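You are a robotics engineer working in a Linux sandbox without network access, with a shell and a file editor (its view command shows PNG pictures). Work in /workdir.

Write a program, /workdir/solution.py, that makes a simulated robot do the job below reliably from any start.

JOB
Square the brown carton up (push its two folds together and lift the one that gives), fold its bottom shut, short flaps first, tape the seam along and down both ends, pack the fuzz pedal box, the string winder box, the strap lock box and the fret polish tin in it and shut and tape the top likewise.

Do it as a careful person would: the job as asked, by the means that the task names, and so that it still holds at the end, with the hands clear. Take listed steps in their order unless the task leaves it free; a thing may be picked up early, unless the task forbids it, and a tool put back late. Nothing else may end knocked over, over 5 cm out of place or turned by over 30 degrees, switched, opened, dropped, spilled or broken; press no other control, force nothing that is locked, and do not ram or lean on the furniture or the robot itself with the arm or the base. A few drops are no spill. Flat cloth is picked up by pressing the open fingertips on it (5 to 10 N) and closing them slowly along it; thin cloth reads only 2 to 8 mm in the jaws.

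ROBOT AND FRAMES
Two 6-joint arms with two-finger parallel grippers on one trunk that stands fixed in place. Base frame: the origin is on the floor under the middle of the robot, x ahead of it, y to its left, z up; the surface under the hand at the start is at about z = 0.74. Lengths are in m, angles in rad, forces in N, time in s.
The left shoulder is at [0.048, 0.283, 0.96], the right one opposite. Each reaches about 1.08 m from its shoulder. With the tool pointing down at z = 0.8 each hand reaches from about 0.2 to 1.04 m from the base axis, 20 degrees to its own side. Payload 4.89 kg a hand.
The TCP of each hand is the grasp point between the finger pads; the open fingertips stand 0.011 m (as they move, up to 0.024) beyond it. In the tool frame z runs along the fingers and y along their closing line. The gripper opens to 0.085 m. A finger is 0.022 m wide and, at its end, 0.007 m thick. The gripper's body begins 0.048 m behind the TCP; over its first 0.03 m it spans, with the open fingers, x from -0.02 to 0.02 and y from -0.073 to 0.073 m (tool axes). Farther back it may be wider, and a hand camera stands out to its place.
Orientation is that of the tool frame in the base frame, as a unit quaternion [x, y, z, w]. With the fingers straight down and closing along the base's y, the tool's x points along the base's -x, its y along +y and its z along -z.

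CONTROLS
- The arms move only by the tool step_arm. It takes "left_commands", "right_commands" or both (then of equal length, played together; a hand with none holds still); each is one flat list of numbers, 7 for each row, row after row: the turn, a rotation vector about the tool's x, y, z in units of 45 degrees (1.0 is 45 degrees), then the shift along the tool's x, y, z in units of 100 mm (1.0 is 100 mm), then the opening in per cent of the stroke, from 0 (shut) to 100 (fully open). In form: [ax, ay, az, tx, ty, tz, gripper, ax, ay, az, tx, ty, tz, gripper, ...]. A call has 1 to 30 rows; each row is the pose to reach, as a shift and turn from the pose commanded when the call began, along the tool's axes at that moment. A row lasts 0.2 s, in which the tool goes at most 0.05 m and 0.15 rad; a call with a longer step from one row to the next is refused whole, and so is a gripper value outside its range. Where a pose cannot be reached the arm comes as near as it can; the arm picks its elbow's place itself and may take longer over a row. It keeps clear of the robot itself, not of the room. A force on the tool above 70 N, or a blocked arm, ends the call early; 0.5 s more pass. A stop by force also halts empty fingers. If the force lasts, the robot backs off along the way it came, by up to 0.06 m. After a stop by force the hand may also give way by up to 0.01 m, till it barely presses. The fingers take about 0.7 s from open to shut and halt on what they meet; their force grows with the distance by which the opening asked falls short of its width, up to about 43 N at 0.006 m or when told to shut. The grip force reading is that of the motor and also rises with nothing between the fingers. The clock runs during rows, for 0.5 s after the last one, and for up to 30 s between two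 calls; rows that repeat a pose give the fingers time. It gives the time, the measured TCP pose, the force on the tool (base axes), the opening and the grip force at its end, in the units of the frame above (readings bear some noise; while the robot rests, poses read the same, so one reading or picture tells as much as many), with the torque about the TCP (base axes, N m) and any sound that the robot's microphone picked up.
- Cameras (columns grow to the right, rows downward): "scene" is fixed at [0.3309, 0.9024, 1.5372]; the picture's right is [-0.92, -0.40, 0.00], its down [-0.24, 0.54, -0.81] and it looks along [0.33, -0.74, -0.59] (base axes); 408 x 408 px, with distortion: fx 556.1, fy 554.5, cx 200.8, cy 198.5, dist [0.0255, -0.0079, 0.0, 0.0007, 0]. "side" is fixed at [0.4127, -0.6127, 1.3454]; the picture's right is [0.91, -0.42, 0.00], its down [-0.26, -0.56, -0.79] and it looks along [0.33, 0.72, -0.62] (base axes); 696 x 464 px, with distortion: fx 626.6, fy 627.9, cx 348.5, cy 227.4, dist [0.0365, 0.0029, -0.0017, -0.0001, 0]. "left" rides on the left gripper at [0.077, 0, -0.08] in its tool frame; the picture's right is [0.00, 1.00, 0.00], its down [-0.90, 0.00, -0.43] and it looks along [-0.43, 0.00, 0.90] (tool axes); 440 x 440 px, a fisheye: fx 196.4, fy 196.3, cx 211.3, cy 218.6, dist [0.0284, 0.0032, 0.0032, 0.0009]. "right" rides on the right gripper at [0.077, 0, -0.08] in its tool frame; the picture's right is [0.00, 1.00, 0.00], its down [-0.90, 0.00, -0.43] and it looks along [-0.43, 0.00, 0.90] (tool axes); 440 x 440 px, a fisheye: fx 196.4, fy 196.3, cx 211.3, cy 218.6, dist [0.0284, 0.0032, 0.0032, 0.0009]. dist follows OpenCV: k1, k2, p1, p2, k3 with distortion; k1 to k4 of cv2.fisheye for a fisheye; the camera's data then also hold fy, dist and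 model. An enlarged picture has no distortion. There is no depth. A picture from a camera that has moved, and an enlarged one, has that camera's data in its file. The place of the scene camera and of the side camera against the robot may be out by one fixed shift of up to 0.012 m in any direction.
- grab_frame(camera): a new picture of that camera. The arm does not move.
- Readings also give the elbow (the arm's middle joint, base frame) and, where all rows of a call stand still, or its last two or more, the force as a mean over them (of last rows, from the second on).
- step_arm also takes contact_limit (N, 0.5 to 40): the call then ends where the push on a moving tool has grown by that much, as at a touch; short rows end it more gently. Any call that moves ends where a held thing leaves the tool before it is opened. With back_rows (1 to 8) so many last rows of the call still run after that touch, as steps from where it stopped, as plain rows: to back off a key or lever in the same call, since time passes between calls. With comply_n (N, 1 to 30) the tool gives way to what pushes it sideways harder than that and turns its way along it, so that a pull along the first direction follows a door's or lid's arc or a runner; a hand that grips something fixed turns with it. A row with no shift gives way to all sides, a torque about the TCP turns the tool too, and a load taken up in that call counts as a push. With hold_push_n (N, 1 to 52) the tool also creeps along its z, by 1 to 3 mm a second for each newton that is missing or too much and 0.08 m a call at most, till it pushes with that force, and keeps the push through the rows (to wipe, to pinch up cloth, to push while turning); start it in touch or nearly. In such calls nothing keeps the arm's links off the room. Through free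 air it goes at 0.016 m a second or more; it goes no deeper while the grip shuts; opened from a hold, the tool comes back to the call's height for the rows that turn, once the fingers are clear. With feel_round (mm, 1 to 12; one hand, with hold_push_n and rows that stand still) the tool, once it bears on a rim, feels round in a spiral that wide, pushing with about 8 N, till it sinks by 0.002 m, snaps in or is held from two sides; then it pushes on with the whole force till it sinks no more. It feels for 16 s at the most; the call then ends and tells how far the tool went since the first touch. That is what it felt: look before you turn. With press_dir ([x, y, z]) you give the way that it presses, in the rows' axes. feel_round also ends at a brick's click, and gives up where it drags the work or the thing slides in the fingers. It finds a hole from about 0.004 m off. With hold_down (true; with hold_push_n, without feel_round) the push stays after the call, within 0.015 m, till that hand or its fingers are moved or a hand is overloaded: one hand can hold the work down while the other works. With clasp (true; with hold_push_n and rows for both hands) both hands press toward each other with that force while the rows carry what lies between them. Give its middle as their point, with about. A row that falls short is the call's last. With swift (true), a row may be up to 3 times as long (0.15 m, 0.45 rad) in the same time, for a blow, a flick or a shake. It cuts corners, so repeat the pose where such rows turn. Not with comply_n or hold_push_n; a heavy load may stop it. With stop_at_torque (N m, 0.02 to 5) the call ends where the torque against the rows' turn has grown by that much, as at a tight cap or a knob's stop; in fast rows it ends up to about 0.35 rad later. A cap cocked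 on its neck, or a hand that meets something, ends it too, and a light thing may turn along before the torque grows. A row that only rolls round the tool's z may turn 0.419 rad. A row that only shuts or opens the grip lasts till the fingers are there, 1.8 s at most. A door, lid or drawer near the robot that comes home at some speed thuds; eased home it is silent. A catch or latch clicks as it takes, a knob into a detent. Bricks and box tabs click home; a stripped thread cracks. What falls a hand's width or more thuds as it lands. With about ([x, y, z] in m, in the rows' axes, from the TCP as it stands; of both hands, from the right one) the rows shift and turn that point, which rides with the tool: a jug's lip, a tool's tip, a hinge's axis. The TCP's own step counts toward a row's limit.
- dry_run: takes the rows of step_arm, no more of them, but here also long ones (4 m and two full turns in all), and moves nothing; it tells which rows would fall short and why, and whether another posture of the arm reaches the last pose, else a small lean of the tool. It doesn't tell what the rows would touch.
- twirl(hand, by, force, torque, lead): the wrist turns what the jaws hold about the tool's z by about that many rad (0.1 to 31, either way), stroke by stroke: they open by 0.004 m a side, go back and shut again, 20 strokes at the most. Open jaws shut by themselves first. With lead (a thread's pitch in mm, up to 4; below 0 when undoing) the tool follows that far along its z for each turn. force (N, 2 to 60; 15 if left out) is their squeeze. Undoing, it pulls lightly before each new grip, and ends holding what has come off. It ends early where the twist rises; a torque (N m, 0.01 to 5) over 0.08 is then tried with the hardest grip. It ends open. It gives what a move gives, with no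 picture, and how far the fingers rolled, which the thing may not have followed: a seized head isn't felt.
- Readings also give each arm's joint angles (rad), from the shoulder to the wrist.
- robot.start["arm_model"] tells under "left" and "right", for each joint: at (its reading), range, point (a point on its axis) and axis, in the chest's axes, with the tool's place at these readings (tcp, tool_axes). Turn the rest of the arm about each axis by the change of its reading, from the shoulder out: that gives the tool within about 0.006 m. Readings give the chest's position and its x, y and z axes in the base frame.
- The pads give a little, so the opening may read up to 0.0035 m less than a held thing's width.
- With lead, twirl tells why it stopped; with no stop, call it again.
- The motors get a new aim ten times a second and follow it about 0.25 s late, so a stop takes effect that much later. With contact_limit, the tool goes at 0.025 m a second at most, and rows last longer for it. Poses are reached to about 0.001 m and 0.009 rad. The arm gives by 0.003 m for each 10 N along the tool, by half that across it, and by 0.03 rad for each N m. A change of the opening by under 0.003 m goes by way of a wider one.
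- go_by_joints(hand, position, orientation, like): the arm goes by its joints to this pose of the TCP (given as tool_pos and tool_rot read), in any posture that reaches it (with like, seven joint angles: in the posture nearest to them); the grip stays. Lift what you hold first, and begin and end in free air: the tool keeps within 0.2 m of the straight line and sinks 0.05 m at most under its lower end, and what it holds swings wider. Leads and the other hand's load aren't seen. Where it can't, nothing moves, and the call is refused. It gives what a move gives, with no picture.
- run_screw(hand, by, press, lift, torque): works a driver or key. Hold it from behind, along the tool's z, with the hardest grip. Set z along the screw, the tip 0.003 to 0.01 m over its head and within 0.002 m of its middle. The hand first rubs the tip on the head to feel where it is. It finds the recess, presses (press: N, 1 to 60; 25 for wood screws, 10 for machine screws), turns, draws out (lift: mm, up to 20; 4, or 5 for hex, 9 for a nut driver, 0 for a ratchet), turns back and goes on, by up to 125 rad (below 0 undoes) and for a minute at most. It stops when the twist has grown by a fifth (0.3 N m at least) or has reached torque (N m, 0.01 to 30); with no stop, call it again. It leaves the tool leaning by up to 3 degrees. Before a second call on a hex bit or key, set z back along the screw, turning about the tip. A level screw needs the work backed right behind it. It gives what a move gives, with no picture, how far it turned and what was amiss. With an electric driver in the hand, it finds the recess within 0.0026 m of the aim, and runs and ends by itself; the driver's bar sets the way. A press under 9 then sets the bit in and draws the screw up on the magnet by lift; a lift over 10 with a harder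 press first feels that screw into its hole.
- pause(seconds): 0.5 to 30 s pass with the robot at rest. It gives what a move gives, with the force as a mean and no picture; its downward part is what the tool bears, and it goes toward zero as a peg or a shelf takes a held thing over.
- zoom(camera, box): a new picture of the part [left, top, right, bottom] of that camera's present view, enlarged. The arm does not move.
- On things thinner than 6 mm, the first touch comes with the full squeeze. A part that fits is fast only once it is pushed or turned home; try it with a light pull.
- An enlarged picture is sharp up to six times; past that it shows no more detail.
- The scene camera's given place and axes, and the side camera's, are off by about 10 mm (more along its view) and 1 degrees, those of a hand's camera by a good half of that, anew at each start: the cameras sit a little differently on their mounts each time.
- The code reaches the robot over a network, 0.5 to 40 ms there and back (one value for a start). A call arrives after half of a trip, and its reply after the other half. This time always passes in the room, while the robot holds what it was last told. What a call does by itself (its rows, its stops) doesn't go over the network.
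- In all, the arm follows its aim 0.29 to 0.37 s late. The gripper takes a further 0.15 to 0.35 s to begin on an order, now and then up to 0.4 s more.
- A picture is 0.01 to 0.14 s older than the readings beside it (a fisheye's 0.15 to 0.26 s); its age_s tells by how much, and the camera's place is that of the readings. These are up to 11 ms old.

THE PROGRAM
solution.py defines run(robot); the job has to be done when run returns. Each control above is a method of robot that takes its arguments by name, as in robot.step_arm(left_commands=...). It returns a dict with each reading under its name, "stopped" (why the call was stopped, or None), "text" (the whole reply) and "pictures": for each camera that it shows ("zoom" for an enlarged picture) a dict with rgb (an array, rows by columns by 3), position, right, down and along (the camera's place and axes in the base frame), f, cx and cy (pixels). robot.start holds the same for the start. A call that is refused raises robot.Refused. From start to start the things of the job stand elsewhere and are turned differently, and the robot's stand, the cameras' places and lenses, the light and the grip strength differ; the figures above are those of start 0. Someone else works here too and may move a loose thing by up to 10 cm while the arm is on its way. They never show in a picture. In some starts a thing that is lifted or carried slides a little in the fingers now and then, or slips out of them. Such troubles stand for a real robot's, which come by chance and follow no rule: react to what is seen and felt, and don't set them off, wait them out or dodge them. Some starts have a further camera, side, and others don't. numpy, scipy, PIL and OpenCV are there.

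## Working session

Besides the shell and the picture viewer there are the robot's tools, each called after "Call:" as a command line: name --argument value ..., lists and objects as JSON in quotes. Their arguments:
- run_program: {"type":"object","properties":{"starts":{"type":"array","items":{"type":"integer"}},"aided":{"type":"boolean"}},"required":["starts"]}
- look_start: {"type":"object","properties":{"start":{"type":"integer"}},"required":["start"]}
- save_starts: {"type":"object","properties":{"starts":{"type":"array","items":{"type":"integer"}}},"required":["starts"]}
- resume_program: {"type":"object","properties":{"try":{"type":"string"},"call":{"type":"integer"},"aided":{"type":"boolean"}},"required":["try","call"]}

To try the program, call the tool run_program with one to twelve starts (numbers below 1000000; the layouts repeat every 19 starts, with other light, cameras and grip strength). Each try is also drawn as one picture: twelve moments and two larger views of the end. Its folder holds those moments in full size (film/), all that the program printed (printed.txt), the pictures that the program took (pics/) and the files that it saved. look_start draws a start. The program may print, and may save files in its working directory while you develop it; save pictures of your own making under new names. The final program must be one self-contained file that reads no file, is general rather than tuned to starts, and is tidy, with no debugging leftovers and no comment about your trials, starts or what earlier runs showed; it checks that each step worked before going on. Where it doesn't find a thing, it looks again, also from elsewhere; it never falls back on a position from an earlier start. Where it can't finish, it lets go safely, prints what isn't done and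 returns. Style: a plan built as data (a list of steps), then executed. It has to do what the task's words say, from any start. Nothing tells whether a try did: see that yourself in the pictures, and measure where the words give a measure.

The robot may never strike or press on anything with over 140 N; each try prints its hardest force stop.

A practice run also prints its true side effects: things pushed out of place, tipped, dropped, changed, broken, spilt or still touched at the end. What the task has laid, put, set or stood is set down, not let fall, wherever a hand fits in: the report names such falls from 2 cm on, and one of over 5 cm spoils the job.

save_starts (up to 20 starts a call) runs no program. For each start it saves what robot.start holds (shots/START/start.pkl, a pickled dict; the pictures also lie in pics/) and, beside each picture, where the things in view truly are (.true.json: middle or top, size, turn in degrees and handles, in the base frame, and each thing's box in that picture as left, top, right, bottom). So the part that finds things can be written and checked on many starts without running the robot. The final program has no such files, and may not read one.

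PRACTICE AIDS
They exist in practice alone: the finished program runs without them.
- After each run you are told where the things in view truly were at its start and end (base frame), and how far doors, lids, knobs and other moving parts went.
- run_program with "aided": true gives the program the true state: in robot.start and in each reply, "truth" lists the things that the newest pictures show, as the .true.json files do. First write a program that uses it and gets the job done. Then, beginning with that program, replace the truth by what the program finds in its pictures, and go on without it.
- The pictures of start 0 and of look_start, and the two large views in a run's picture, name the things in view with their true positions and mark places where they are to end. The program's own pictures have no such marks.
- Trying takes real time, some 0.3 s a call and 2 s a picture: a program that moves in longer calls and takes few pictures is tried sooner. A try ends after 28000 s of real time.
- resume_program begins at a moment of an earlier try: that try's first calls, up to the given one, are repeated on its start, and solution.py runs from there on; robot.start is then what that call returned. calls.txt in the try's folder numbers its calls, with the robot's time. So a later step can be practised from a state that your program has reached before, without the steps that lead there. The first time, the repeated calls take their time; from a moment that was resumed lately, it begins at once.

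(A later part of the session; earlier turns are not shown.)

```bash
        return self.eyes.taped(self.inspect(["left"]), self.views[0]) and "snap" in self.arms.heard

    # ---- packing

    def find(self, item):
        """How a thing lies on the bench."""
        for k, offset in enumerate(OVERLOOKS):
            near = self.items[item][:3, 3]
            view = self.look_at("left", near, offset, 0.3 if k else 0.13)
            lying = self.eyes.item(item, [view], near, 0.35, self.carton.solids())
            if DEBUG: seen_item(self, item, lying)
            if lying is not None:
                self.items[item] = lying
                return lying
        raise Lost("the %s is not to be seen" % item.name)

    def pack(self, item):
        arms, width = self.arms, item.size[1]
        self.go(right=shift(0, -0.12, 0) @ self.lookout("right"))
        lying = self.find(item)
        grasp, way = packing_poses(item, lying, self.carton)
        self.go(left=backed(grasp, 0.06), grips={"left": (width + 0.018) / STROKE})
        view = self.eyes.picture("left", item_solids(item, lying), 0.1)
        again = self.eyes.item(item, [view], lying[:3, 3], 0.15, self.carton.solids())
        if DEBUG: seen_item(self, item, again)
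        if again is not None and apart(again, lying)[0] > 0.007:
            self.items[item] = again
            raise Trouble("the %s has been moved" % item.name)
        arms.ease(left=grasp)
        arms.take("left", width)
        self.carried = grasp
        arms.must(left=raised(grasp, 0.05), speed=0.08)
        self.go(left=way[0])
        arms.must(left=way[1:], speed=0.07, rest=2)
        arms.touch("left", raised(way[-1], -0.016), 2)
        arms.fingers("left", (width + 0.006) / STROKE)
        arms.must(left=way[::-1], speed=0.07)

    def is_packed(self, item):
        middle = at(self.carton.base(), [item.x / 2, 0, 0])
        for offset in ((-0.02, -0.02 * item.row, 0.35), (-0.06, -0.03 * item.row, 0.37)):
            view = self.look_at("left", middle, offset, 0.14)
            inside = self.eyes.item(item, [view], middle, 0.12)
            if DEBUG: seen_item(self, item, inside, 'inside')
            if inside is not None and (np.abs(at(inv(self.carton.base()), inside[:3, 3])[:2]) < [LENGTH / 2, WIDTH / 2]).all():
                del self.items[item]
                break
        self.inspect(["left"])
        return item not in self.items


def packing_poses(item, lying, carton):
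    """Where the left hand takes an item, and the way on which it lowers it into its corner.

    The knuckles only just fit between the long flaps, so the hand keeps them in the middle
    and tilts to bring the item to its side.
    """
    _, width, height = item.size
    floor = carton.base() @ shift(0, 0, 2 * CARD)
    tips = max(0.009, height - 0.02)
    x, far = item.x, item.x > 0
    y = item.row * (WIDTH / 2 - 0.004 - max(width / 2 * cos(20), (width / 2 + 0.014) * cos(20) - (tips + 0.007) * sin(20)))
    tilted = floor @ shift(x, y, 0.01 + width / 2 * sin(20)) @ turn(X, 20 * item.row)
    options = []
    for lean in (12, 18, 24) if far else (0,) if item.round else (0, 5):
        off = 0 if far else max(0, -0.043 + 0.14 * sin(lean) - x)
        hold = place([off, 0, tips + 0.011 * sin(lean)], upright(180 * far, lean, 180), [0, 0, tip(55)])
        way = [floor @ shift(x, 0, z) @ hold for z in (0.18, 0.08)] + [raised(tilted @ hold, z) for z in (0.035, 0)]
        for yaw, roll in product(range(0, 360, 15 if item.round else 180), (0, -10, 10, -20, 20)):
            grasp = lying @ turn(Z, yaw) @ shift(0, 0, width / 2 * sin(abs(roll))) @ turn(X, roll) @ hold
            options.append((abs(roll) + lean / 3, [grasp, backed(grasp, 0.06)] + way))
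    best = easiest("left", [poses for _, poses in sorted(options, key=lambda option: option[0])])
    return best[0], best[2:]


# ---------------------------------------------------------------- the plan: (what, step, check, arguments...)

def shutting(end):
    return [
        ("turn the carton for taping its " + end, Job.set_for_taping, Job.is_in_place),
        ("fold the far short flap of the " + end, Job.fold_short, Job.is_folded, "far"),
        ("fold the near short flap of the " + end, Job.fold_short, Job.is_folded, "near"),
        ("fold the long flaps of the " + end, Job.fold_long, Job.are_long_flaps_in),
        ("take the tape gun for the " + end, Job.take_gun, Job.holds_gun),
        ("tape the " + end, Job.tape, Job.is_taped),
        ("put the tape gun back after the " + end, Job.put_gun_back, Job.is_gun_down),
    ]


PLAN = [
    ("find the things on the bench", Job.survey, Job.has_seen_all),
    ("see how the cameras sit", Job.calibrate, Job.is_calibrated),
    ("slide the flat carton into the clear", Job.draw_clear, Job.is_in_place),
    ("push its folds together and lift the one that gives", Job.part_layers, Job.is_parted),
    ("square the carton up", Job.raise_walls, Job.is_square),
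    ("stand it bottom up", Job.tip_over, Job.stands_on, "flaps"),
    *shutting("bottom"),
    ("tip the carton on its end", Job.tip_over, Job.stands_on, "end"),
    ("tip it on its bottom", Job.tip_over, Job.stands_on, "bottom"),
    ("slide it toward the things to pack", Job.set_for_packing, Job.is_in_place),
    *(("pack the " + item.name, Job.pack, Job.is_packed, item) for item in ITEMS),
    *shutting("top"),
]


def carry_out(job, what, step, check, *args):
    """Do a step till its check says that it worked, three times at the most."""
    for job.attempt in range(3):
        try:
            step(job, *args)
        except (Trouble, job.arms.robot.Refused) as trouble:
            print("%s: %s" % (what, trouble))
            job.let_go()
        if check(job, *args):
            return
    raise Trouble("it did not work in three goes")


def run(robot):
    job = Job(robot)
    for k, entry in enumerate(PLAN):
        try:
            carry_out(job, *entry)
        except (Trouble, Lost, robot.Refused) as trouble:
            print("Stopped at '%s': %s." % (entry[0], trouble))
            print("Not done: " + "; ".join(what for what, *_ in PLAN[k:]) + ".")
            break
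    else:
        print("The carton is packed, shut and taped.")
    try:
        job.let_go()
    except (Trouble, robot.Refused) as trouble:
        print("The hands could not be drawn clear: %s." % trouble)
E
python3 - <<'E'
p='/workdir/dv/harness.py'; s=open(p).read()
a=s.index('_RealEyes = Eyes')
s=s[:a].replace("PEEK = (12, 14, 26)","PEEK = (14, 26)")+'''def note(*a): log('     ', *a)
def print(*a): log('!!', *a); _sys.stdout.write(' '.join(map(str, a)) + '\\n')
_picture = Eyes.picture
_views = []
def _spy_picture(s, hand, *a):
    zoom = []; robot = s.arms.robot; f = robot.zoom
    robot.zoom = lambda **k: zoom.append(f(**k)) or zoom[0]
    v = _picture(s, hand, *a); del robot.zoom
    _views.append(dict(hand=hand, rgb=zoom[0]['pictures']['zoom']['rgb'], given=v.given, tool=v.tool, f=v.f, centre=v.centre)); return v
Eyes.picture = _spy_picture
def keep(job, kind, **d):
    spy = job.arms.robot; e = job.eyes
    d.update(kind=kind, truth=merged(spy.truths), views=list(_views), mount=e.mount, error=dict(e.error), white=dict(e.white), lit=dict(e.lit), carton=job.carton)
    _pk.dump({k: tuple(v) if isinstance(v, tuple) else v for k, v in d.items()}, open(f'look_{spy.n:03d}.pkl', 'wb'))
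    spy.truths = []; _views.clear(); return d['truth']
def dT(A, B, per=360):
    if A is None: return 'NONE'
    if B is None: return fm(A[:2, 3] * 1e3) + f' y{yaw_of(A):.0f}'
    return f'{fm(A[:2,3]*1e3)} y{yaw_of(A):.0f} err{fm((A[:2,3]-B[:2,3])*1e3,1)} {wrap(yaw_of(A)-yaw_of(B),per):+.1f}'
def seen_carton(job, share, c, kind='carton'):
    tr = keep(job, kind, guess=job.carton, seen=c); t = true_carton(tr, c); m = ''
    if t: m = f' err({(c.x-t.x)*1e3:+.1f},{(c.y-t.y)*1e3:+.1f}) y{c.yaw-t.yaw:+.1f} s{c.skew-t.skew:+.1f} true f{fm(t[5:])} {true_carton.note[:14]}'
    log(f'   SEEN {share:.2f}', fc(c), m)
def seen_bench(job):
    job.arms.robot.truths.append(job.arms.robot.start.get('truth')); tr = keep(job, 'bench')
    log('   SEEN bench', job.edge, job.carton and fc(job.carton), 'gun', dT(job.gun, true_gun(tr)), *[i.name[:5] + dT(job.items.get(i), true_item(tr, i), 180) for i in ITEMS])
def seen_gun(job, G): log('   SEEN gun', dT(G, true_gun(keep(job, 'gun', guess=job.gun))))
def seen_item(job, i, T, kind='item'):
    tr = keep(job, kind, guess=job.items[i], item=i); t = tr.get(i.name)
    log('   SEEN', kind, i.name[:6], dT(T, true_item(tr, i), 180), f"z{t['centre'][2]} t{t['tilt']}" if t else '')
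_carry_out = carry_out
def carry_out(job, *entry):
    k = _PLAN.index(entry); spy = job.arms.robot
    log(f'== {k} {entry[0]} ({_time.time()-T0:.0f} s)')
    _carry_out(job, *entry)
    if k in PEEK:
        t = job.carton.wall('near')[:3, 3]
        job.go(right=job.eyes.facing(t, t + [-0.2, -0.06, 0.17])); job.eyes.picture('right', [t], 0.14); keep(job, 'peek', guess=job.carton); job.go(right=job.lookout('right'))
    d = {a: b for a, b in job.__dict__.items() if a not in ('arms', 'eyes', 'views')}
    d['carton'] = tuple(d['carton']); d['items'] = {i.name: T for i, T in d['items'].items()}
    _pk.dump(dict(job=d, arms={a: getattr(job.arms, a) for a in ('aim', 'grip', 'holding')}, eyes={a: b for a, b in job.eyes.__dict__.items() if a != 'arms'}, n=spy.n, step=k + 1), open(f'state_{k+1:02d}.pkl', 'wb'))
_run, _Job, _PLAN, T0 = run, Job, list(PLAN), _time.time()
def run(robot):
    global Job
    st = _pk.loads(_b64.b64decode(STATE)) if STATE else None
    spy = Spy(robot, st['n'] if st else 0); PLAN[:] = _PLAN[st['step'] if st else 0:LAST + 1]
    if st:
        job = _Job.__new__(_Job); job.__dict__.update(st['job']); job.arms = Arms(spy); job.arms.__dict__.update(st['arms']); job.views = []
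        job.eyes = Eyes.__new__(Eyes); job.eyes.__dict__.update(st['eyes']); job.eyes.arms = job.arms
        job.carton = Carton(*job.carton); job.items = {i: job.items[i.name] for i in ITEMS if i.name in job.items}
        Job = lambda robot: job
    try: _run(spy)
    except Exception: log('CRASH', _tb.format_exc()[-900:])
    log(f'== end ({_time.time()-T0:.0f} s)')
'''
s=s.replace("not in ('go', 'park')","not in ('go', 'look_at')")
open(p,'w').write(s)
p='/workdir/mk'; s=open(p).read()
s=s.replace('''\\nLAYS={open('layouts.json').read()}\\n"''','''\\n"''').replace("if a[:1]!=['final']:","if a[:1]==['final']: s=''.join(l for l in s.splitlines(True) if 'if DEBUG:' not in l)\nelse:")
open(p,'w').write(s)
p='/workdir/dv/data.py'; s=open(p).read()
s=s.replace("_h.index('_RealEyes')","_h.index('def note')").replace("np.set_printoptions","DEBUG=True; NOTES=[]\ndef note(*a): NOTES.append(' '.join(map(str,a)))\nexec(_h[_h.index('def dT'):_h.index('def seen_carton')])\nnp.set_printoptions",1)
s=s.replace("s.error=dict.fromkeys(HANDS,np.eye(4)); s.white=dict.fromkeys(HANDS,np.ones(3))","s.error=dict(d.get('error') or dict.fromkeys(HANDS,np.eye(4))); s.white=dict(d.get('white') or dict.fromkeys(HANDS,np.ones(3))); s.lit=dict(d.get('lit',{}))")
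open(p,'w').write(s)
E
./mk; cat > dv/x3.py <<'E'
exec(open('/workdir/dv/data.py').read())
CAL=pickle.load(open('dv/cal.pkl','rb')); ims=[];lb=[]
for d in looks('04[46]*',['gun','item']):
    e=OffEyes(d); e.error,e.white=CAL.get(d['run']) or CAL['032_start0']; V=e.views(d); NOTES.clear()
    if d['kind']=='gun': print(d['id'],'gun',dT(e.gun(V,at(d['guess'],HUB),.2),true_gun(d['truth'])),NOTES)
    else:
        i=[k for k in ITEMS if k.name==d['item'][0]][0]; print(d['id'],i.name[:6],dT(e.item(i,V,d['guess'][:3,3],.15),true_item(d['truth'],i),180),NOTES)
for d in looks('0[34][56]*',['bench']):
    e=OffEyes(d); V=e.views(d); NOTES.clear(); l=LAY[int(d['run'].split('start')[1])]; t0=time.time()
    for v in V: e.balance(v,[(x, y, BENCH) for x in np.arange(0.6, 0.9, 0.005) for y in np.arange(-0.5, 0.1, 0.005)])
    c=e.flat_carton(V,(.75,-.2),.4); G=e.gun(V,(.85,-.45),.4); edge=G is not None and e.bench_edge(V[1],G[1,3]+.05)
    print(d['id'],dT(c and c.base(),on_bench(*l['C'])).split('err')[-1],'edge %.0f'%((edge-.6-l['off'][0])*1e3),'gun',dT(G if G is None else shift(-l['off'][0],-l['off'][1],0)@G,None),*[dT(e.item(i,V,(.78,.05),.35),on_bench(*l[i.name]),180).split('err')[-1].split(' ')[0] for i in ITEMS],[n.split()[1] for n in NOTES],'%.1fs'%(time.time()-t0))
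for run in ('046_start7','046_start15','046_start4'):
    d=next(looks(run,['calibrate'])); e=OffEyes(d); e.white=CAL[run][1]; t=true_carton(d['truth'],d['guess']); V=e.views(d); t0=time.time(); NOTES.clear()
    c=e.calibrate(t._replace(x=t.x+.015,y=t.y-.015,yaw=t.yaw+3,skew=88),V); print(run,dc(c,t),NOTES,e.lit,'%.1fs'%(time.time()-t0))
    for d in looks(run,['peek']):
        NOTES.clear(); print(e.taped(true_carton(d['truth'],d['guess']),e.views(d)[0]),NOTES)
E
python3 dv/x3.py
```

```text
044s0/184 fuzz p (680,147) y21 err(0.2,0.8) -0.1 ['spot 0.68 1']
044s0/199 string (904,192) y17 err(0.5,1.0) +0.5 ['spot 0.76 1']
044s0/212 strap  (656,242) y88 err(0.2,0.7) -0.1 ['spot 0.78 1']
044s0/227 fret p (801,199) y66 err(0.6,0.6) -53.7 ['spot 0.91 1']
046s15/105 gun (666,-549) y7 err(-0.7,-0.8) +1.5 ['spot 0.85 2']
046s15/185 fuzz p (649,-10) y1 err(-0.6,0.4) +0.6 ['spot 0.96 1']
046s15/198 string (860,8) y-14 err(-1.1,1.4) +1.7 ['spot 0.96 1']
046s15/211 strap  (650,59) y6 err(0.4,1.2) +0.3 ['spot 0.75 1']
046s15/226 fret p (763,97) y-15 err(-0.6,-0.4) -62.6 ['spot 0.93 1']
046s15/282 gun (666,-553) y7 err(-0.9,0.3) +1.1 ['spot 0.88 2']
046s7/103 gun (726,-398) y-13 err(0.3,0.8) +1.0 ['spot 0.97 2']
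046s7/183 fuzz p (632,161) y82 err(0.3,1.7) +0.1 ['spot 0.74 1']
046s7/198 string (869,227) y-3 err(0.7,0.7) +1.1 ['spot 0.96 1']
046s7/211 strap  (717,166) y72 err(-0.3,0.7) +0.3 ['spot 0.89 1']
046s7/226 fret p (759,257) y-14 err(0.2,1.6) -14.5 ['spot 0.88 1']
046s7/282 gun (727,-399) y-13 err(-0.3,0.2) +0.7 ['spot 0.86 2']Traceback (most recent call last):
  File "/workdir/dv/x3.py", line 12, in <module>
    print(d['id'],dT(c and c.base(),on_bench(*l['C'])).split('err')[-1],'edge %.0f'%((edge-.6-l['off'][0])*1e3),'gun',dT(G if G is None else shift(-l['off'][0],-l['off'][1],0)@G,None),*[dT(e.item(i,V,(.78,.05),.35),on_bench(*l[i.name]),180).split('err')[-1].split(' ')[0] for i in ITEMS],[n.split()[1] for n in NOTES],'%.1fs'%(time.time()-t0))
                                                                                                                                                                                             ~~~~~~^^^^^^^^^^^^^^^^^^^
  File "c_eyes", line 264, in item
  File "c_eyes", line 170, in spot
  File "c_eyes", line 138, in fine
  File "c_eyes", line 114, in outline
  File "c_eyes", line 14, in sample
    d=next(looks(run,['calibrate'])); e=OffEyes(d); e.white=CAL[run][1]; t=true_carton(d['truth'],d['guess']); V=e.views(d); t0=time.time(); NOTES.clear()
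           ^^^^^^^^^^^^^^^^^^^^^^^^^^^^^^^^^^^^^^^^^^^^^^^^^^^^^^^^^^^^^^^^^^^^^^^^^^^^^^^^^^^^^^^^^^^^^^^^^^^^
cv2.error: OpenCV(4.12.0) /io/opencv/modules/imgproc/src/imgwarp.cpp:1703: error: (-215:Assertion failed) !_map1.empty() in function 'remap'
```

```bash
cd /workdir && ls && wc -l src/* && cat mk && cat src/a_base.py
```

```text
__pycache__
cam.py
dev
dv
geo.py
kk.py
lay.py
layouts.json
lg
lib0.py
m1.py
mk
mont.py
ortho.py
ov.py
pics
runs
shots
show
solution.py
src
src_v1
start0
tr.py
v
  298 src/a_base.py
  160 src/b_model.py
  317 src/c_eyes.py
  524 src/d_job.py
 1299 total
#!/usr/bin/env python3
"""mk [LAST [RUN STEP]]: build a development solution.py; mk final: the plain one"""
import sys,glob,pickle,base64,os,py_compile
os.chdir('/workdir'); a=sys.argv[1:]
parts=[open(f'src/{f}.py').read() for f in('a_base','b_model','c_eyes','d_job')]; s=''.join(parts)
if a[:1]==['final']: s=''.join(l for l in s.splitlines(True) if 'if DEBUG:' not in l)
else:
    j0=''.join(parts[:3]).count('\n')+1; state=''
    if len(a)>1:
        d=glob.glob(f'runs/{int(a[1]):03d}_*')[0]; raw=open(f'{d}/state_{int(a[2]):02d}.pkl','rb').read(); state=base64.b64encode(raw).decode()
        print('resume',os.path.basename(d),'call',pickle.loads(raw)['n'])
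    s+=open('dv/harness.py').read()+f"JOB0,JOB1={j0},{j0+parts[3].count(chr(10))}\nLAST={a[0] if a else 99}\nSTATE='{state}'\n"
    if os.environ.get('X'): s+=open(os.environ['X']).read()
open('solution.py','w').write(s); py_compile.compile('solution.py',doraise=True)
"""Square up a flat carton, shut and tape its bottom, pack it, shut and tape its top."""
import re
from collections import namedtuple
from itertools import product

import cv2
import numpy as np
from scipy.optimize import least_squares
from scipy.spatial.transform import Rotation

X, Y, Z = np.eye(3)
HANDS = ("left", "right")
SIDE = {"left": 1, "right": -1}
BENCH = 0.74
STROKE = 0.00085        # m of opening for each per cent


class Trouble(Exception):
    """A step did not come out as it should; it may be tried again."""


class Lost(Exception):
    """A thing of the job is nowhere to be seen."""


# ---------------------------------------------------------------- poses (4 x 4, angles in degrees)

def sin(deg):
    return np.sin(np.radians(deg))


def cos(deg):
    return np.cos(np.radians(deg))


def unit(v):
    return np.asarray(v, float) / np.linalg.norm(v)


def wrap(deg, period=360):
    return (deg + period / 2) % period - period / 2


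def shift(*v):
    T = np.eye(4)
    T[:3, 3] = np.hstack(v)
    return T


def turn(axis, deg):
    T = np.eye(4)
    T[:3, :3] = cv2.Rodrigues(unit(axis) * np.radians(deg))[0]
    return T


def axes(x, y):
    T = np.eye(4)
    T[:3, :3] = np.column_stack([x, y, np.cross(x, y)])
    return T


def on_bench(x, y, yaw):
    return shift(x, y, BENCH) @ turn(Z, yaw)


def at(T, p):
    return np.asarray(p, float) @ T[:3, :3].T + T[:3, 3]


def inv(T):
    return np.linalg.inv(T)


def raised(T, by):
    return shift(0, 0, by) @ T


def backed(T, by):
    return T @ shift(0, 0, -by)


def azimuth(v):
    return np.degrees(np.arctan2(v[1], v[0]))


def yaw_of(T):
    return azimuth(T[:3, 0])


def rotvec(T):
    return Rotation.from_matrix(T[:3, :3]).as_rotvec()


def blend(A, B, s):
    T = shift(A[:3, 3] * (1 - s) + B[:3, 3] * s)
    T[:3, :3] = A[:3, :3] @ cv2.Rodrigues(rotvec(inv(A) @ B) * s)[0]
    return T


def apart(A, B):
    """Distance (m) and angle (rad) between two poses."""
    D = inv(A) @ B
    return np.linalg.norm(D[:3, 3]), np.linalg.norm(rotvec(D))


def upright(camera, lean=0, toward=None):
    """Fingers down, the camera at that azimuth; then the hand's top leans toward another."""
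    toward = camera if toward is None else toward
    return turn([-sin(toward), cos(toward), 0], lean) @ turn(Z, camera) @ axes(X, -Y)


def tip(grip):
    """How far the fingertips stand beyond the TCP at this opening (per cent)."""
    return np.interp(grip, [0, 20, 40, 60, 80, 100], [.024, .0237, .0225, .020, .0163, .011])


def place(point, attitude, local=(0, 0, 0)):
    """The pose with this attitude whose point `local` lies at `point`."""
    return shift(point) @ attitude @ shift(-np.asarray(local, float))


# ---------------------------------------------------------------- the arms' reach

JOINT_RANGE = np.array([[-2.967, 2.967], [-1.658, 1.955], [-1, 2.76],
                        [-1.152, 4.765], [0.15, 2.967], [-3.054, 3.054]])


def shoulder(hand):
    return np.array([0.06, 0.42 * SIDE[hand], 0.96])


def joints(hand, T):
    """The joint angles for a TCP pose, and the reach (m) that is left."""
    s, along = SIDE[hand], T[:3, 2]
    wrist = T[:3, 3] - 0.242 * along - shoulder(hand)
    heading = np.arctan2(wrist[1], wrist[0]) + s * np.arcsin(min(1, 0.134 / np.hypot(*wrist[:2])))
    ahead = np.array([np.cos(heading), np.sin(heading), 0])
    across = np.cross(Z, ahead)
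    link = unit(np.cross(along, across))
    a, b = (wrist - 0.1 * link) @ ahead, (wrist - 0.1 * link)[2]
    elbow = np.arccos(np.clip((a * a + b * b - .425 ** 2 - .392 ** 2) / (2 * .425 * .392), -1, 1))
    lift = np.arctan2(a, b) - np.arctan2(.392 * np.sin(elbow), .425 + .392 * np.cos(elbow))
    pitch = (lift + elbow + np.pi / 2 - np.arctan2(link @ ahead, link[2]) + 1.335) % (2 * np.pi) - 1.335
    bend = np.arccos(np.clip(-s * along @ across, -1, 1))
    roll = -s * np.arctan2(link @ T[:3, 1], -link @ T[:3, 0])
    return np.array([-s * heading, lift, elbow, pitch, bend, roll]), 0.8168 - np.hypot(a, b)


def slack(hand, T):
    """Reach (m) left at a pose; a joint's room counts 0.1 m to the radian. Below 0: out of reach."""
    q, reach = joints(hand, T)
    return min(reach, 0.1 * np.minimum(q - JOINT_RANGE[:, 0], JOINT_RANGE[:, 1] - q).min())


def drawn_in(hand, T):
    """The pose, moved level toward the shoulder as far as it takes to be in reach."""
    inward = unit((shoulder(hand) - T[:3, 3]) * [1, 1, 0])
    for gone in np.arange(0, 0.4, 0.01):
        if joints(hand, shift(inward * gone) @ T)[1] > 0.012:
            break
    return shift(inward * gone) @ T


def easiest(hand, options):
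    """Of several lists of poses, the first that is well in reach, else the least bad."""
    return max(options, key=lambda poses: min(0.012, *(slack(hand, T) for T in poses)))


def swing(hand, A, B):
    """Poses from A to B that roll the wrist the way round that its range allows."""
    pivot = np.cross(A[:3, 2], B[:3, 2]) + [1e-9, 0, 0]
    tilt = np.degrees(np.arctan2(np.linalg.norm(pivot), A[:3, 2] @ B[:3, 2]))
    short = yaw_of(inv(turn(pivot, tilt) @ A) @ B)
    wanted = np.degrees(joints(hand, B)[0][5] - joints(hand, A)[0][5]) * -SIDE[hand]
    roll = min((short, short - 360, short + 360), key=lambda r: abs(r - wanted))
    return [shift(blend(A, B, s)[:3, 3]) @ turn(pivot, tilt * s) @ shift(-A[:3, 3]) @ A @ turn(Z, roll * s)
            for s in np.linspace(0, 1, 7)[1:]]


# ---------------------------------------------------------------- moving

class Arms:
    """Moves both hands through poses in the base frame and keeps their latest readings."""

    def __init__(self, robot):
        self.robot = robot
        self.reply = robot.start
        self.heard = ""
        self.holding = {}           # the width of what a hand carries
        self.aim = {h: self.pose(h) for h in HANDS}
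        self.grip = {h: min(100.0, self.gap(h) / STROKE) for h in HANDS}

    def pose(self, hand):
        T = shift(self.reply[hand + "_tool_pos"])
        T[:3, :3] = Rotation.from_quat(self.reply[hand + "_tool_rot"]).as_matrix()
        return T

    def force(self, hand):
        return np.array(self.reply.get(hand + "_mean force", self.reply[hand + "_ft_force"]))

    def gap(self, hand):
        return self.reply[hand + "_finger_gap"]

    def play(self, rows, **options):
        """Send rows of (pose, opening) for each hand. False if they were cut short."""
        commands = {}
        for h in rows:
            steps = [(inv(self.aim[h]) @ T, grip) for T, grip in rows[h][:30]]
            commands[h + "_commands"] = [float(v) for D, grip in steps
                                         for v in (*rotvec(D) / (np.pi / 4), *D[:3, 3] * 10, grip)]
        self.reply = self.robot.step_arm(**commands, **options)
        text, stopped = self.reply["text"], self.reply["stopped"]
        self.heard += " ".join(line for line in text.split("\n") if line.startswith("heard"))
        missed = 0
        for h in rows:
            self.aim[h], self.grip[h] = rows[h][:30][-1]
            off = apart(self.aim[h], self.pose(h))[0] if "short by" in text else 0
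            if stopped or off > 0.005:
                self.aim[h] = self.pose(h)
            missed = max(missed, off)
        parted = re.search(r"row (\d+) \((\w+) hand\): the held thing left", text)
        for h, width in self.holding.items():
            if self.gap(h) < width - 0.012 or parted and parted[2] == h:
                del self.holding[h]
                raise Trouble("what the %s hand held slipped out" % h)
        if not parted and (stopped or missed > 0.012):
            return False
        left_over = {h: r[int(parted[1]) - 1 if parted else 30:] for h, r in rows.items()}
        if not all(left_over.values()):
            return True
        if (parted or missed > 0.005) and not self.move(**{h: r[0][0] for h, r in left_over.items()}):
            return False
        return self.play(left_over, **options)

    def move(self, left=None, right=None, grips=None, speed=0.1, rate=0.5, rest=0, **options):
        """Go through a pose or a list of poses with either hand or both (m/s, rad/s)."""
        grips = grips or {}
        ways = {}
        for h, way in zip(HANDS, (left, right)):
            if way is not None or h in grips:
                way = [self.aim[h]] if way is None else [way] if isinstance(way, np.ndarray) else list(way)
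                ways[h] = [self.aim[h]] + way
        rows = {h: [] for h in ways}
        for k in range(1, max(map(len, ways.values()))):
            legs = {h: (w[min(k - 1, len(w) - 1)], w[min(k, len(w) - 1)]) for h, w in ways.items()}
            need = max(max(d / speed, a / rate) for d, a in (apart(*leg) for leg in legs.values()))
            n = max(1, int(np.ceil(need / 0.2 - 1e-6)))
            for h in ways:
                rows[h] += [(blend(*legs[h], (i + 1) / n), grips.get(h, self.grip[h])) for i in range(n)]
        return self.play({h: r + r[-1:] * rest for h, r in rows.items()}, **options)

    def must(self, *args, **options):
        if not self.move(*args, **options):
            raise Trouble("a move was cut short: %s" % (self.reply["stopped"] or "out of reach"))

    def travel(self, left=None, right=None, grips=None):
        """Go through free air, and take the poses reached there as the new aims."""
        ways = {}
        for h, goals in zip(HANDS, (left, right)):
            if goals is not None:
                stops = [self.aim[h]] + ([goals] if isinstance(goals, np.ndarray) else list(goals))
                ways[h] = [T for A, B in zip(stops, stops[1:]) for T in swing(h, A, B)]
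        self.must(**ways, grips=grips, speed=0.2, rate=0.7, rest=2)
        for h in ways:
            self.aim[h] = self.pose(h)

    def nudge(self, hand, *offset, **options):
        return self.move(**{hand: shift(*offset) @ self.aim[hand]}, **options)

    def touch(self, hand, goal, limit=3):
        """Creep toward a pose. True if something was met on the way."""
        return not self.move(**{hand: goal}, speed=0.012, contact_limit=limit) and bool(self.reply["stopped"])

    def ease(self, *args, **options):
        """Go where nothing should be in the way, gently enough to stop if something is."""
        self.must(*args, speed=0.025, contact_limit=9, **options)

    def rub(self, hand, poses, way, newtons, speed=0.02, rest=0, **options):
        """Go through the poses while pushing that way. The aim leaves out how far the arm crept to do so."""
        self.must(**{hand: poses}, speed=speed, rate=0.25, rest=rest, hold_push_n=newtons,
                  press_dir=[float(v) for v in unit(way) @ self.aim[hand][:3, :3]], **options)

    def lean_on(self, hand, newtons):
        """Press down, and keep pressing till the hand is moved again."""
        self.rub(hand, self.aim[hand], -Z, newtons, rest=12, hold_down=True)

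    def fingers(self, hand, grip):
        self.holding.pop(hand, None)
        self.move(grips={hand: grip}, rest=5)

    def take(self, hand, width):
        """Shut the fingers on a thing of that width."""
        self.fingers(hand, 0)
        if abs(self.gap(hand) - width) > 0.006:
            self.fingers(hand, min(100, (width + 0.03) / STROKE))
            raise Trouble("the %s hand did not get hold" % hand)
        self.holding[hand] = self.gap(hand)
```

```bash
cd /workdir && cat src/b_model.py
```

```text
# ---------------------------------------------------------------- the things of the job

LENGTH, WIDTH, CARD = 0.200, 0.140, 0.0035      # the carton inside, and the card's thickness
FLAP = 0.071
HINGE = {"near": 0.0465, "far": 0.0465, "left": 0.0505, "right": 0.0505}    # from the walls' middle
LYING = axes(Y, -Z)                             # the tube on its side, bottom end toward the robot


def block(T, half):
    """The corners of a box."""
    return at(T, np.array(list(product((-1, 1), repeat=3))) * half)


def disc(T, radius):
    return at(T, [(radius * cos(a), radius * sin(a), 0) for a in range(0, 360, 15)])


class Carton(namedtuple("Carton", "stance x y yaw skew near far left right", defaults=[0.0] * 5)):
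    """How the carton stands, how far it is out of square, and how far its upper flaps are folded in.

    It rests on its "side" (flat at a skew of 90), on its open "flaps", on an "end" or on its "bottom".
    """

    def base(self):
        return on_bench(self.x, self.y, self.yaw)

    def frame(self):
        """The middle of the walls; x runs along the seam and z toward the upper flaps."""
        if self.stance == "side":
            return self.base() @ shift(0, -WIDTH / 2 * sin(self.skew), CARD + WIDTH / 2 * cos(self.skew)) @ LYING
        if self.stance == "end":
            return self.base() @ shift(0, 0, LENGTH / 2 + CARD) @ turn(Y, -90) @ turn(Z, self.skew)
        return self.base() @ shift(0, 0, HINGE["left"] + (FLAP if self.stance == "flaps" else CARD / 2))

    def top(self):
        """The middle of the outer face of the upper flaps, once they are shut."""
        return self.frame() @ shift(0, 0, HINGE["left"] + CARD / 2)

    def wall(self, name):
        """The middle of a wall, with x outward."""
        s = 1 if name in ("far", "left") else -1
        if name in ("near", "far"):
            middle, heading = s * LENGTH / 2 * X, 90 - 90 * s - self.skew
        else:
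            middle, heading = s * WIDTH / 2 * np.array([sin(self.skew), cos(self.skew), 0]), 90 * s
        return self.frame() @ shift(middle) @ turn(Z, heading) @ shift(CARD / 2, 0, 0)

    def crease(self, name):
        return self.wall(name) @ shift(0, 0, HINGE[name])

    def panels(self):
        """Walls and flaps as (pose, half sizes)."""
        under = 0 if self.stance in ("side", "flaps") else 90
        out = []
        for name, hinge in HINGE.items():
            F = self.wall(name)
            half = (WIDTH if name in ("near", "far") else LENGTH) / 2
            out.append((F, np.array([CARD / 2, half, hinge])))
            for end, fold in ((1, getattr(self, name)), (-1, under)):
                leaf = shift(0, 0, end * hinge) @ turn(Y, -end * fold) @ shift(0, 0, end * FLAP / 2)
                out.append((F @ leaf, np.array([CARD / 2, half - 0.003, FLAP / 2])))
        return out

    def solids(self):
        return [block(panel, half - 0.0005) for panel, half in self.panels()]

    def height(self):
        return {"side": WIDTH * cos(self.skew) + 0.01, "flaps": 0.243, "end": 0.207, "bottom": 0.174}[self.stance]


# The colour is (hue, its leeway, least saturation). Each thing has its place in the carton:
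# `x` along the seam, in the left (1) or the right (-1) row.
Item = namedtuple("Item", "name size round colour x row")
ITEMS = (
    Item("fuzz pedal box", (0.105, 0.055, 0.042), False, (275, 25, 0.3), 0.040, 1),
    Item("string winder box", (0.100, 0.040, 0.030), False, (215, 20, 0.35), 0.042, -1),
    Item("strap lock box", (0.070, 0.046, 0.026), False, (22, 13, 0.65), -0.054, -1),
    Item("fret polish tin", (0.051, 0.051, 0.030), True, (135, 35, 0.25), -0.045, 1),
)


def item_solids(item, lying):
    """Its coloured parts: all of a box, the label on a tin's lid."""
    if item.round:
        return [disc(lying @ shift(0, 0, item.size[2]), item.size[0] / 2 - 0.003)]
    return [block(lying @ shift(0, 0, item.size[2] / 2), np.array(item.size) / 2)]


# The gun's frame lies in its handle, with x toward the roller and z up as it rests on the bench.
GUN_HALF, HANDLE_WIDTH = 0.029, 0.022
HUB, HUB_RADIUS = np.array([0.134, 0.026, 0.02]), 0.037
ROLLER, ROLLER_RADIUS = np.array([0.235, -0.0335, 0.0]), 0.012
GUN_GIVE = np.array([0.00035, 0.0016, 0.0016])      # m per N at the roller
GUN_GRASP = shift(0.03, 0, 0.002) @ turn(Y, -45) @ axes(-X, Y)


def gun_solids(gun):
    """Its red parts: the handle and the face of the hub."""
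    return [block(gun @ shift(0.006, 0, 0), [0.063, HANDLE_WIDTH / 2, 0.014]), disc(gun @ shift(HUB), HUB_RADIUS)]


def gun_on(x, z, facing, lead, newtons):
    """The gun, heading for -x with its handle leading by `lead`, and its roller bearing on (x, 0, z).

    The surface there faces that far up from +x. The pose allows for how the arm gives to the push.
    """
    normal, attitude = np.array([cos(facing), 0, sin(facing)]), turn(Y, -lead) @ axes(-Z, X)
    give = at(attitude, GUN_GIVE * (newtons * normal @ attitude[:3, :3]))
    return place([x, 0, z] + ROLLER_RADIUS * normal - give, attitude, ROLLER)


# ---------------------------------------------------------------- where the hands take hold

def fold_stop(flat, lean, squeeze):
    """Left hand: the fingertips' edge behind the left fold, their heels just off the bench."""
    return flat @ place([0, LENGTH / 2 - squeeze, 0.022 * sin(lean)], upright(90, lean), [-0.011, 0, tip(40)])


def fold_lift(flat, opened, squeeze, height=0.0):
    """Right hand: the fingertips' edge in the right fold, which takes it up along its arc."""
    y, z = -LENGTH / 2 - WIDTH * cos(opened) + squeeze, 0.004 + height + WIDTH * sin(opened)
    return flat @ place([0, y, z], upright(-90, 12), [-0.011, 0, tip(30)])


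def fold_push(flat, opened, squeeze):
    """Right hand: the fingers' sides on the raised fold, leaning over it so as to keep the carton down."""
    lean = np.interp(opened, [30, 85], [0, 42])
    reach, proud = WIDTH - squeeze, CARD * max(sin(lean), sin(opened - lean))
    y, z = -LENGTH / 2 - reach * cos(opened) - proud * cos(lean), CARD + reach * sin(opened) + proud * sin(lean)
    return flat @ place([0, y, z], upright(-90, lean, 90), [-0.011, 0, tip(30) - 0.008])


def clasp(hand, half, lean, squeeze):
    """Two fingertips on a side wall, in a frame between the walls with y through them."""
    s = SIDE[hand]
    return place([0, s * (half - squeeze), 0], turn(Y, -58) @ upright(90 * s, lean), [-0.011, 0, tip(60)])


def straddle(top, lean):
    """Left hand: a fingertip on each long flap, toward the near end."""
    return top @ place([-0.06, 0, 0], upright(180, lean), [0.011, 0, tip(68)])


def beside_seam(top):
    """Left hand: shut fingertips on the left flap, clear of the tape."""
    return top @ place([0, 0.058, 0], upright(105, 45), [0.011, 0, tip(0)])


def riding(crease, fold, attitude, hold=0.055):
    """Shut fingertips that take a flap along by its edge, and end on its face `hold` from the crease."""
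    along, out = np.array([-sin(fold), 0, cos(fold)]), np.array([cos(fold), 0, sin(fold)])
    slope = attitude[:3, 2] @ along
    if slope < 0:
        press = np.interp(-slope, [0.2, 0.7], [0, 0.004])
        return crease @ place(along * (FLAP - press) + out * CARD / 2 * sin(fold), attitude, [0, 0, tip(0)])
    corner = min(product((-0.011, 0.011), (-0.007, 0.007), [tip(0)]), key=lambda c: attitude[:3, :3] @ c @ out)
    radius = np.interp(slope, [0, 0.5], [FLAP - 0.011, hold])
    return crease @ place(along * radius + out * CARD / 2, attitude, [corner[0], 0, tip(0)])
```

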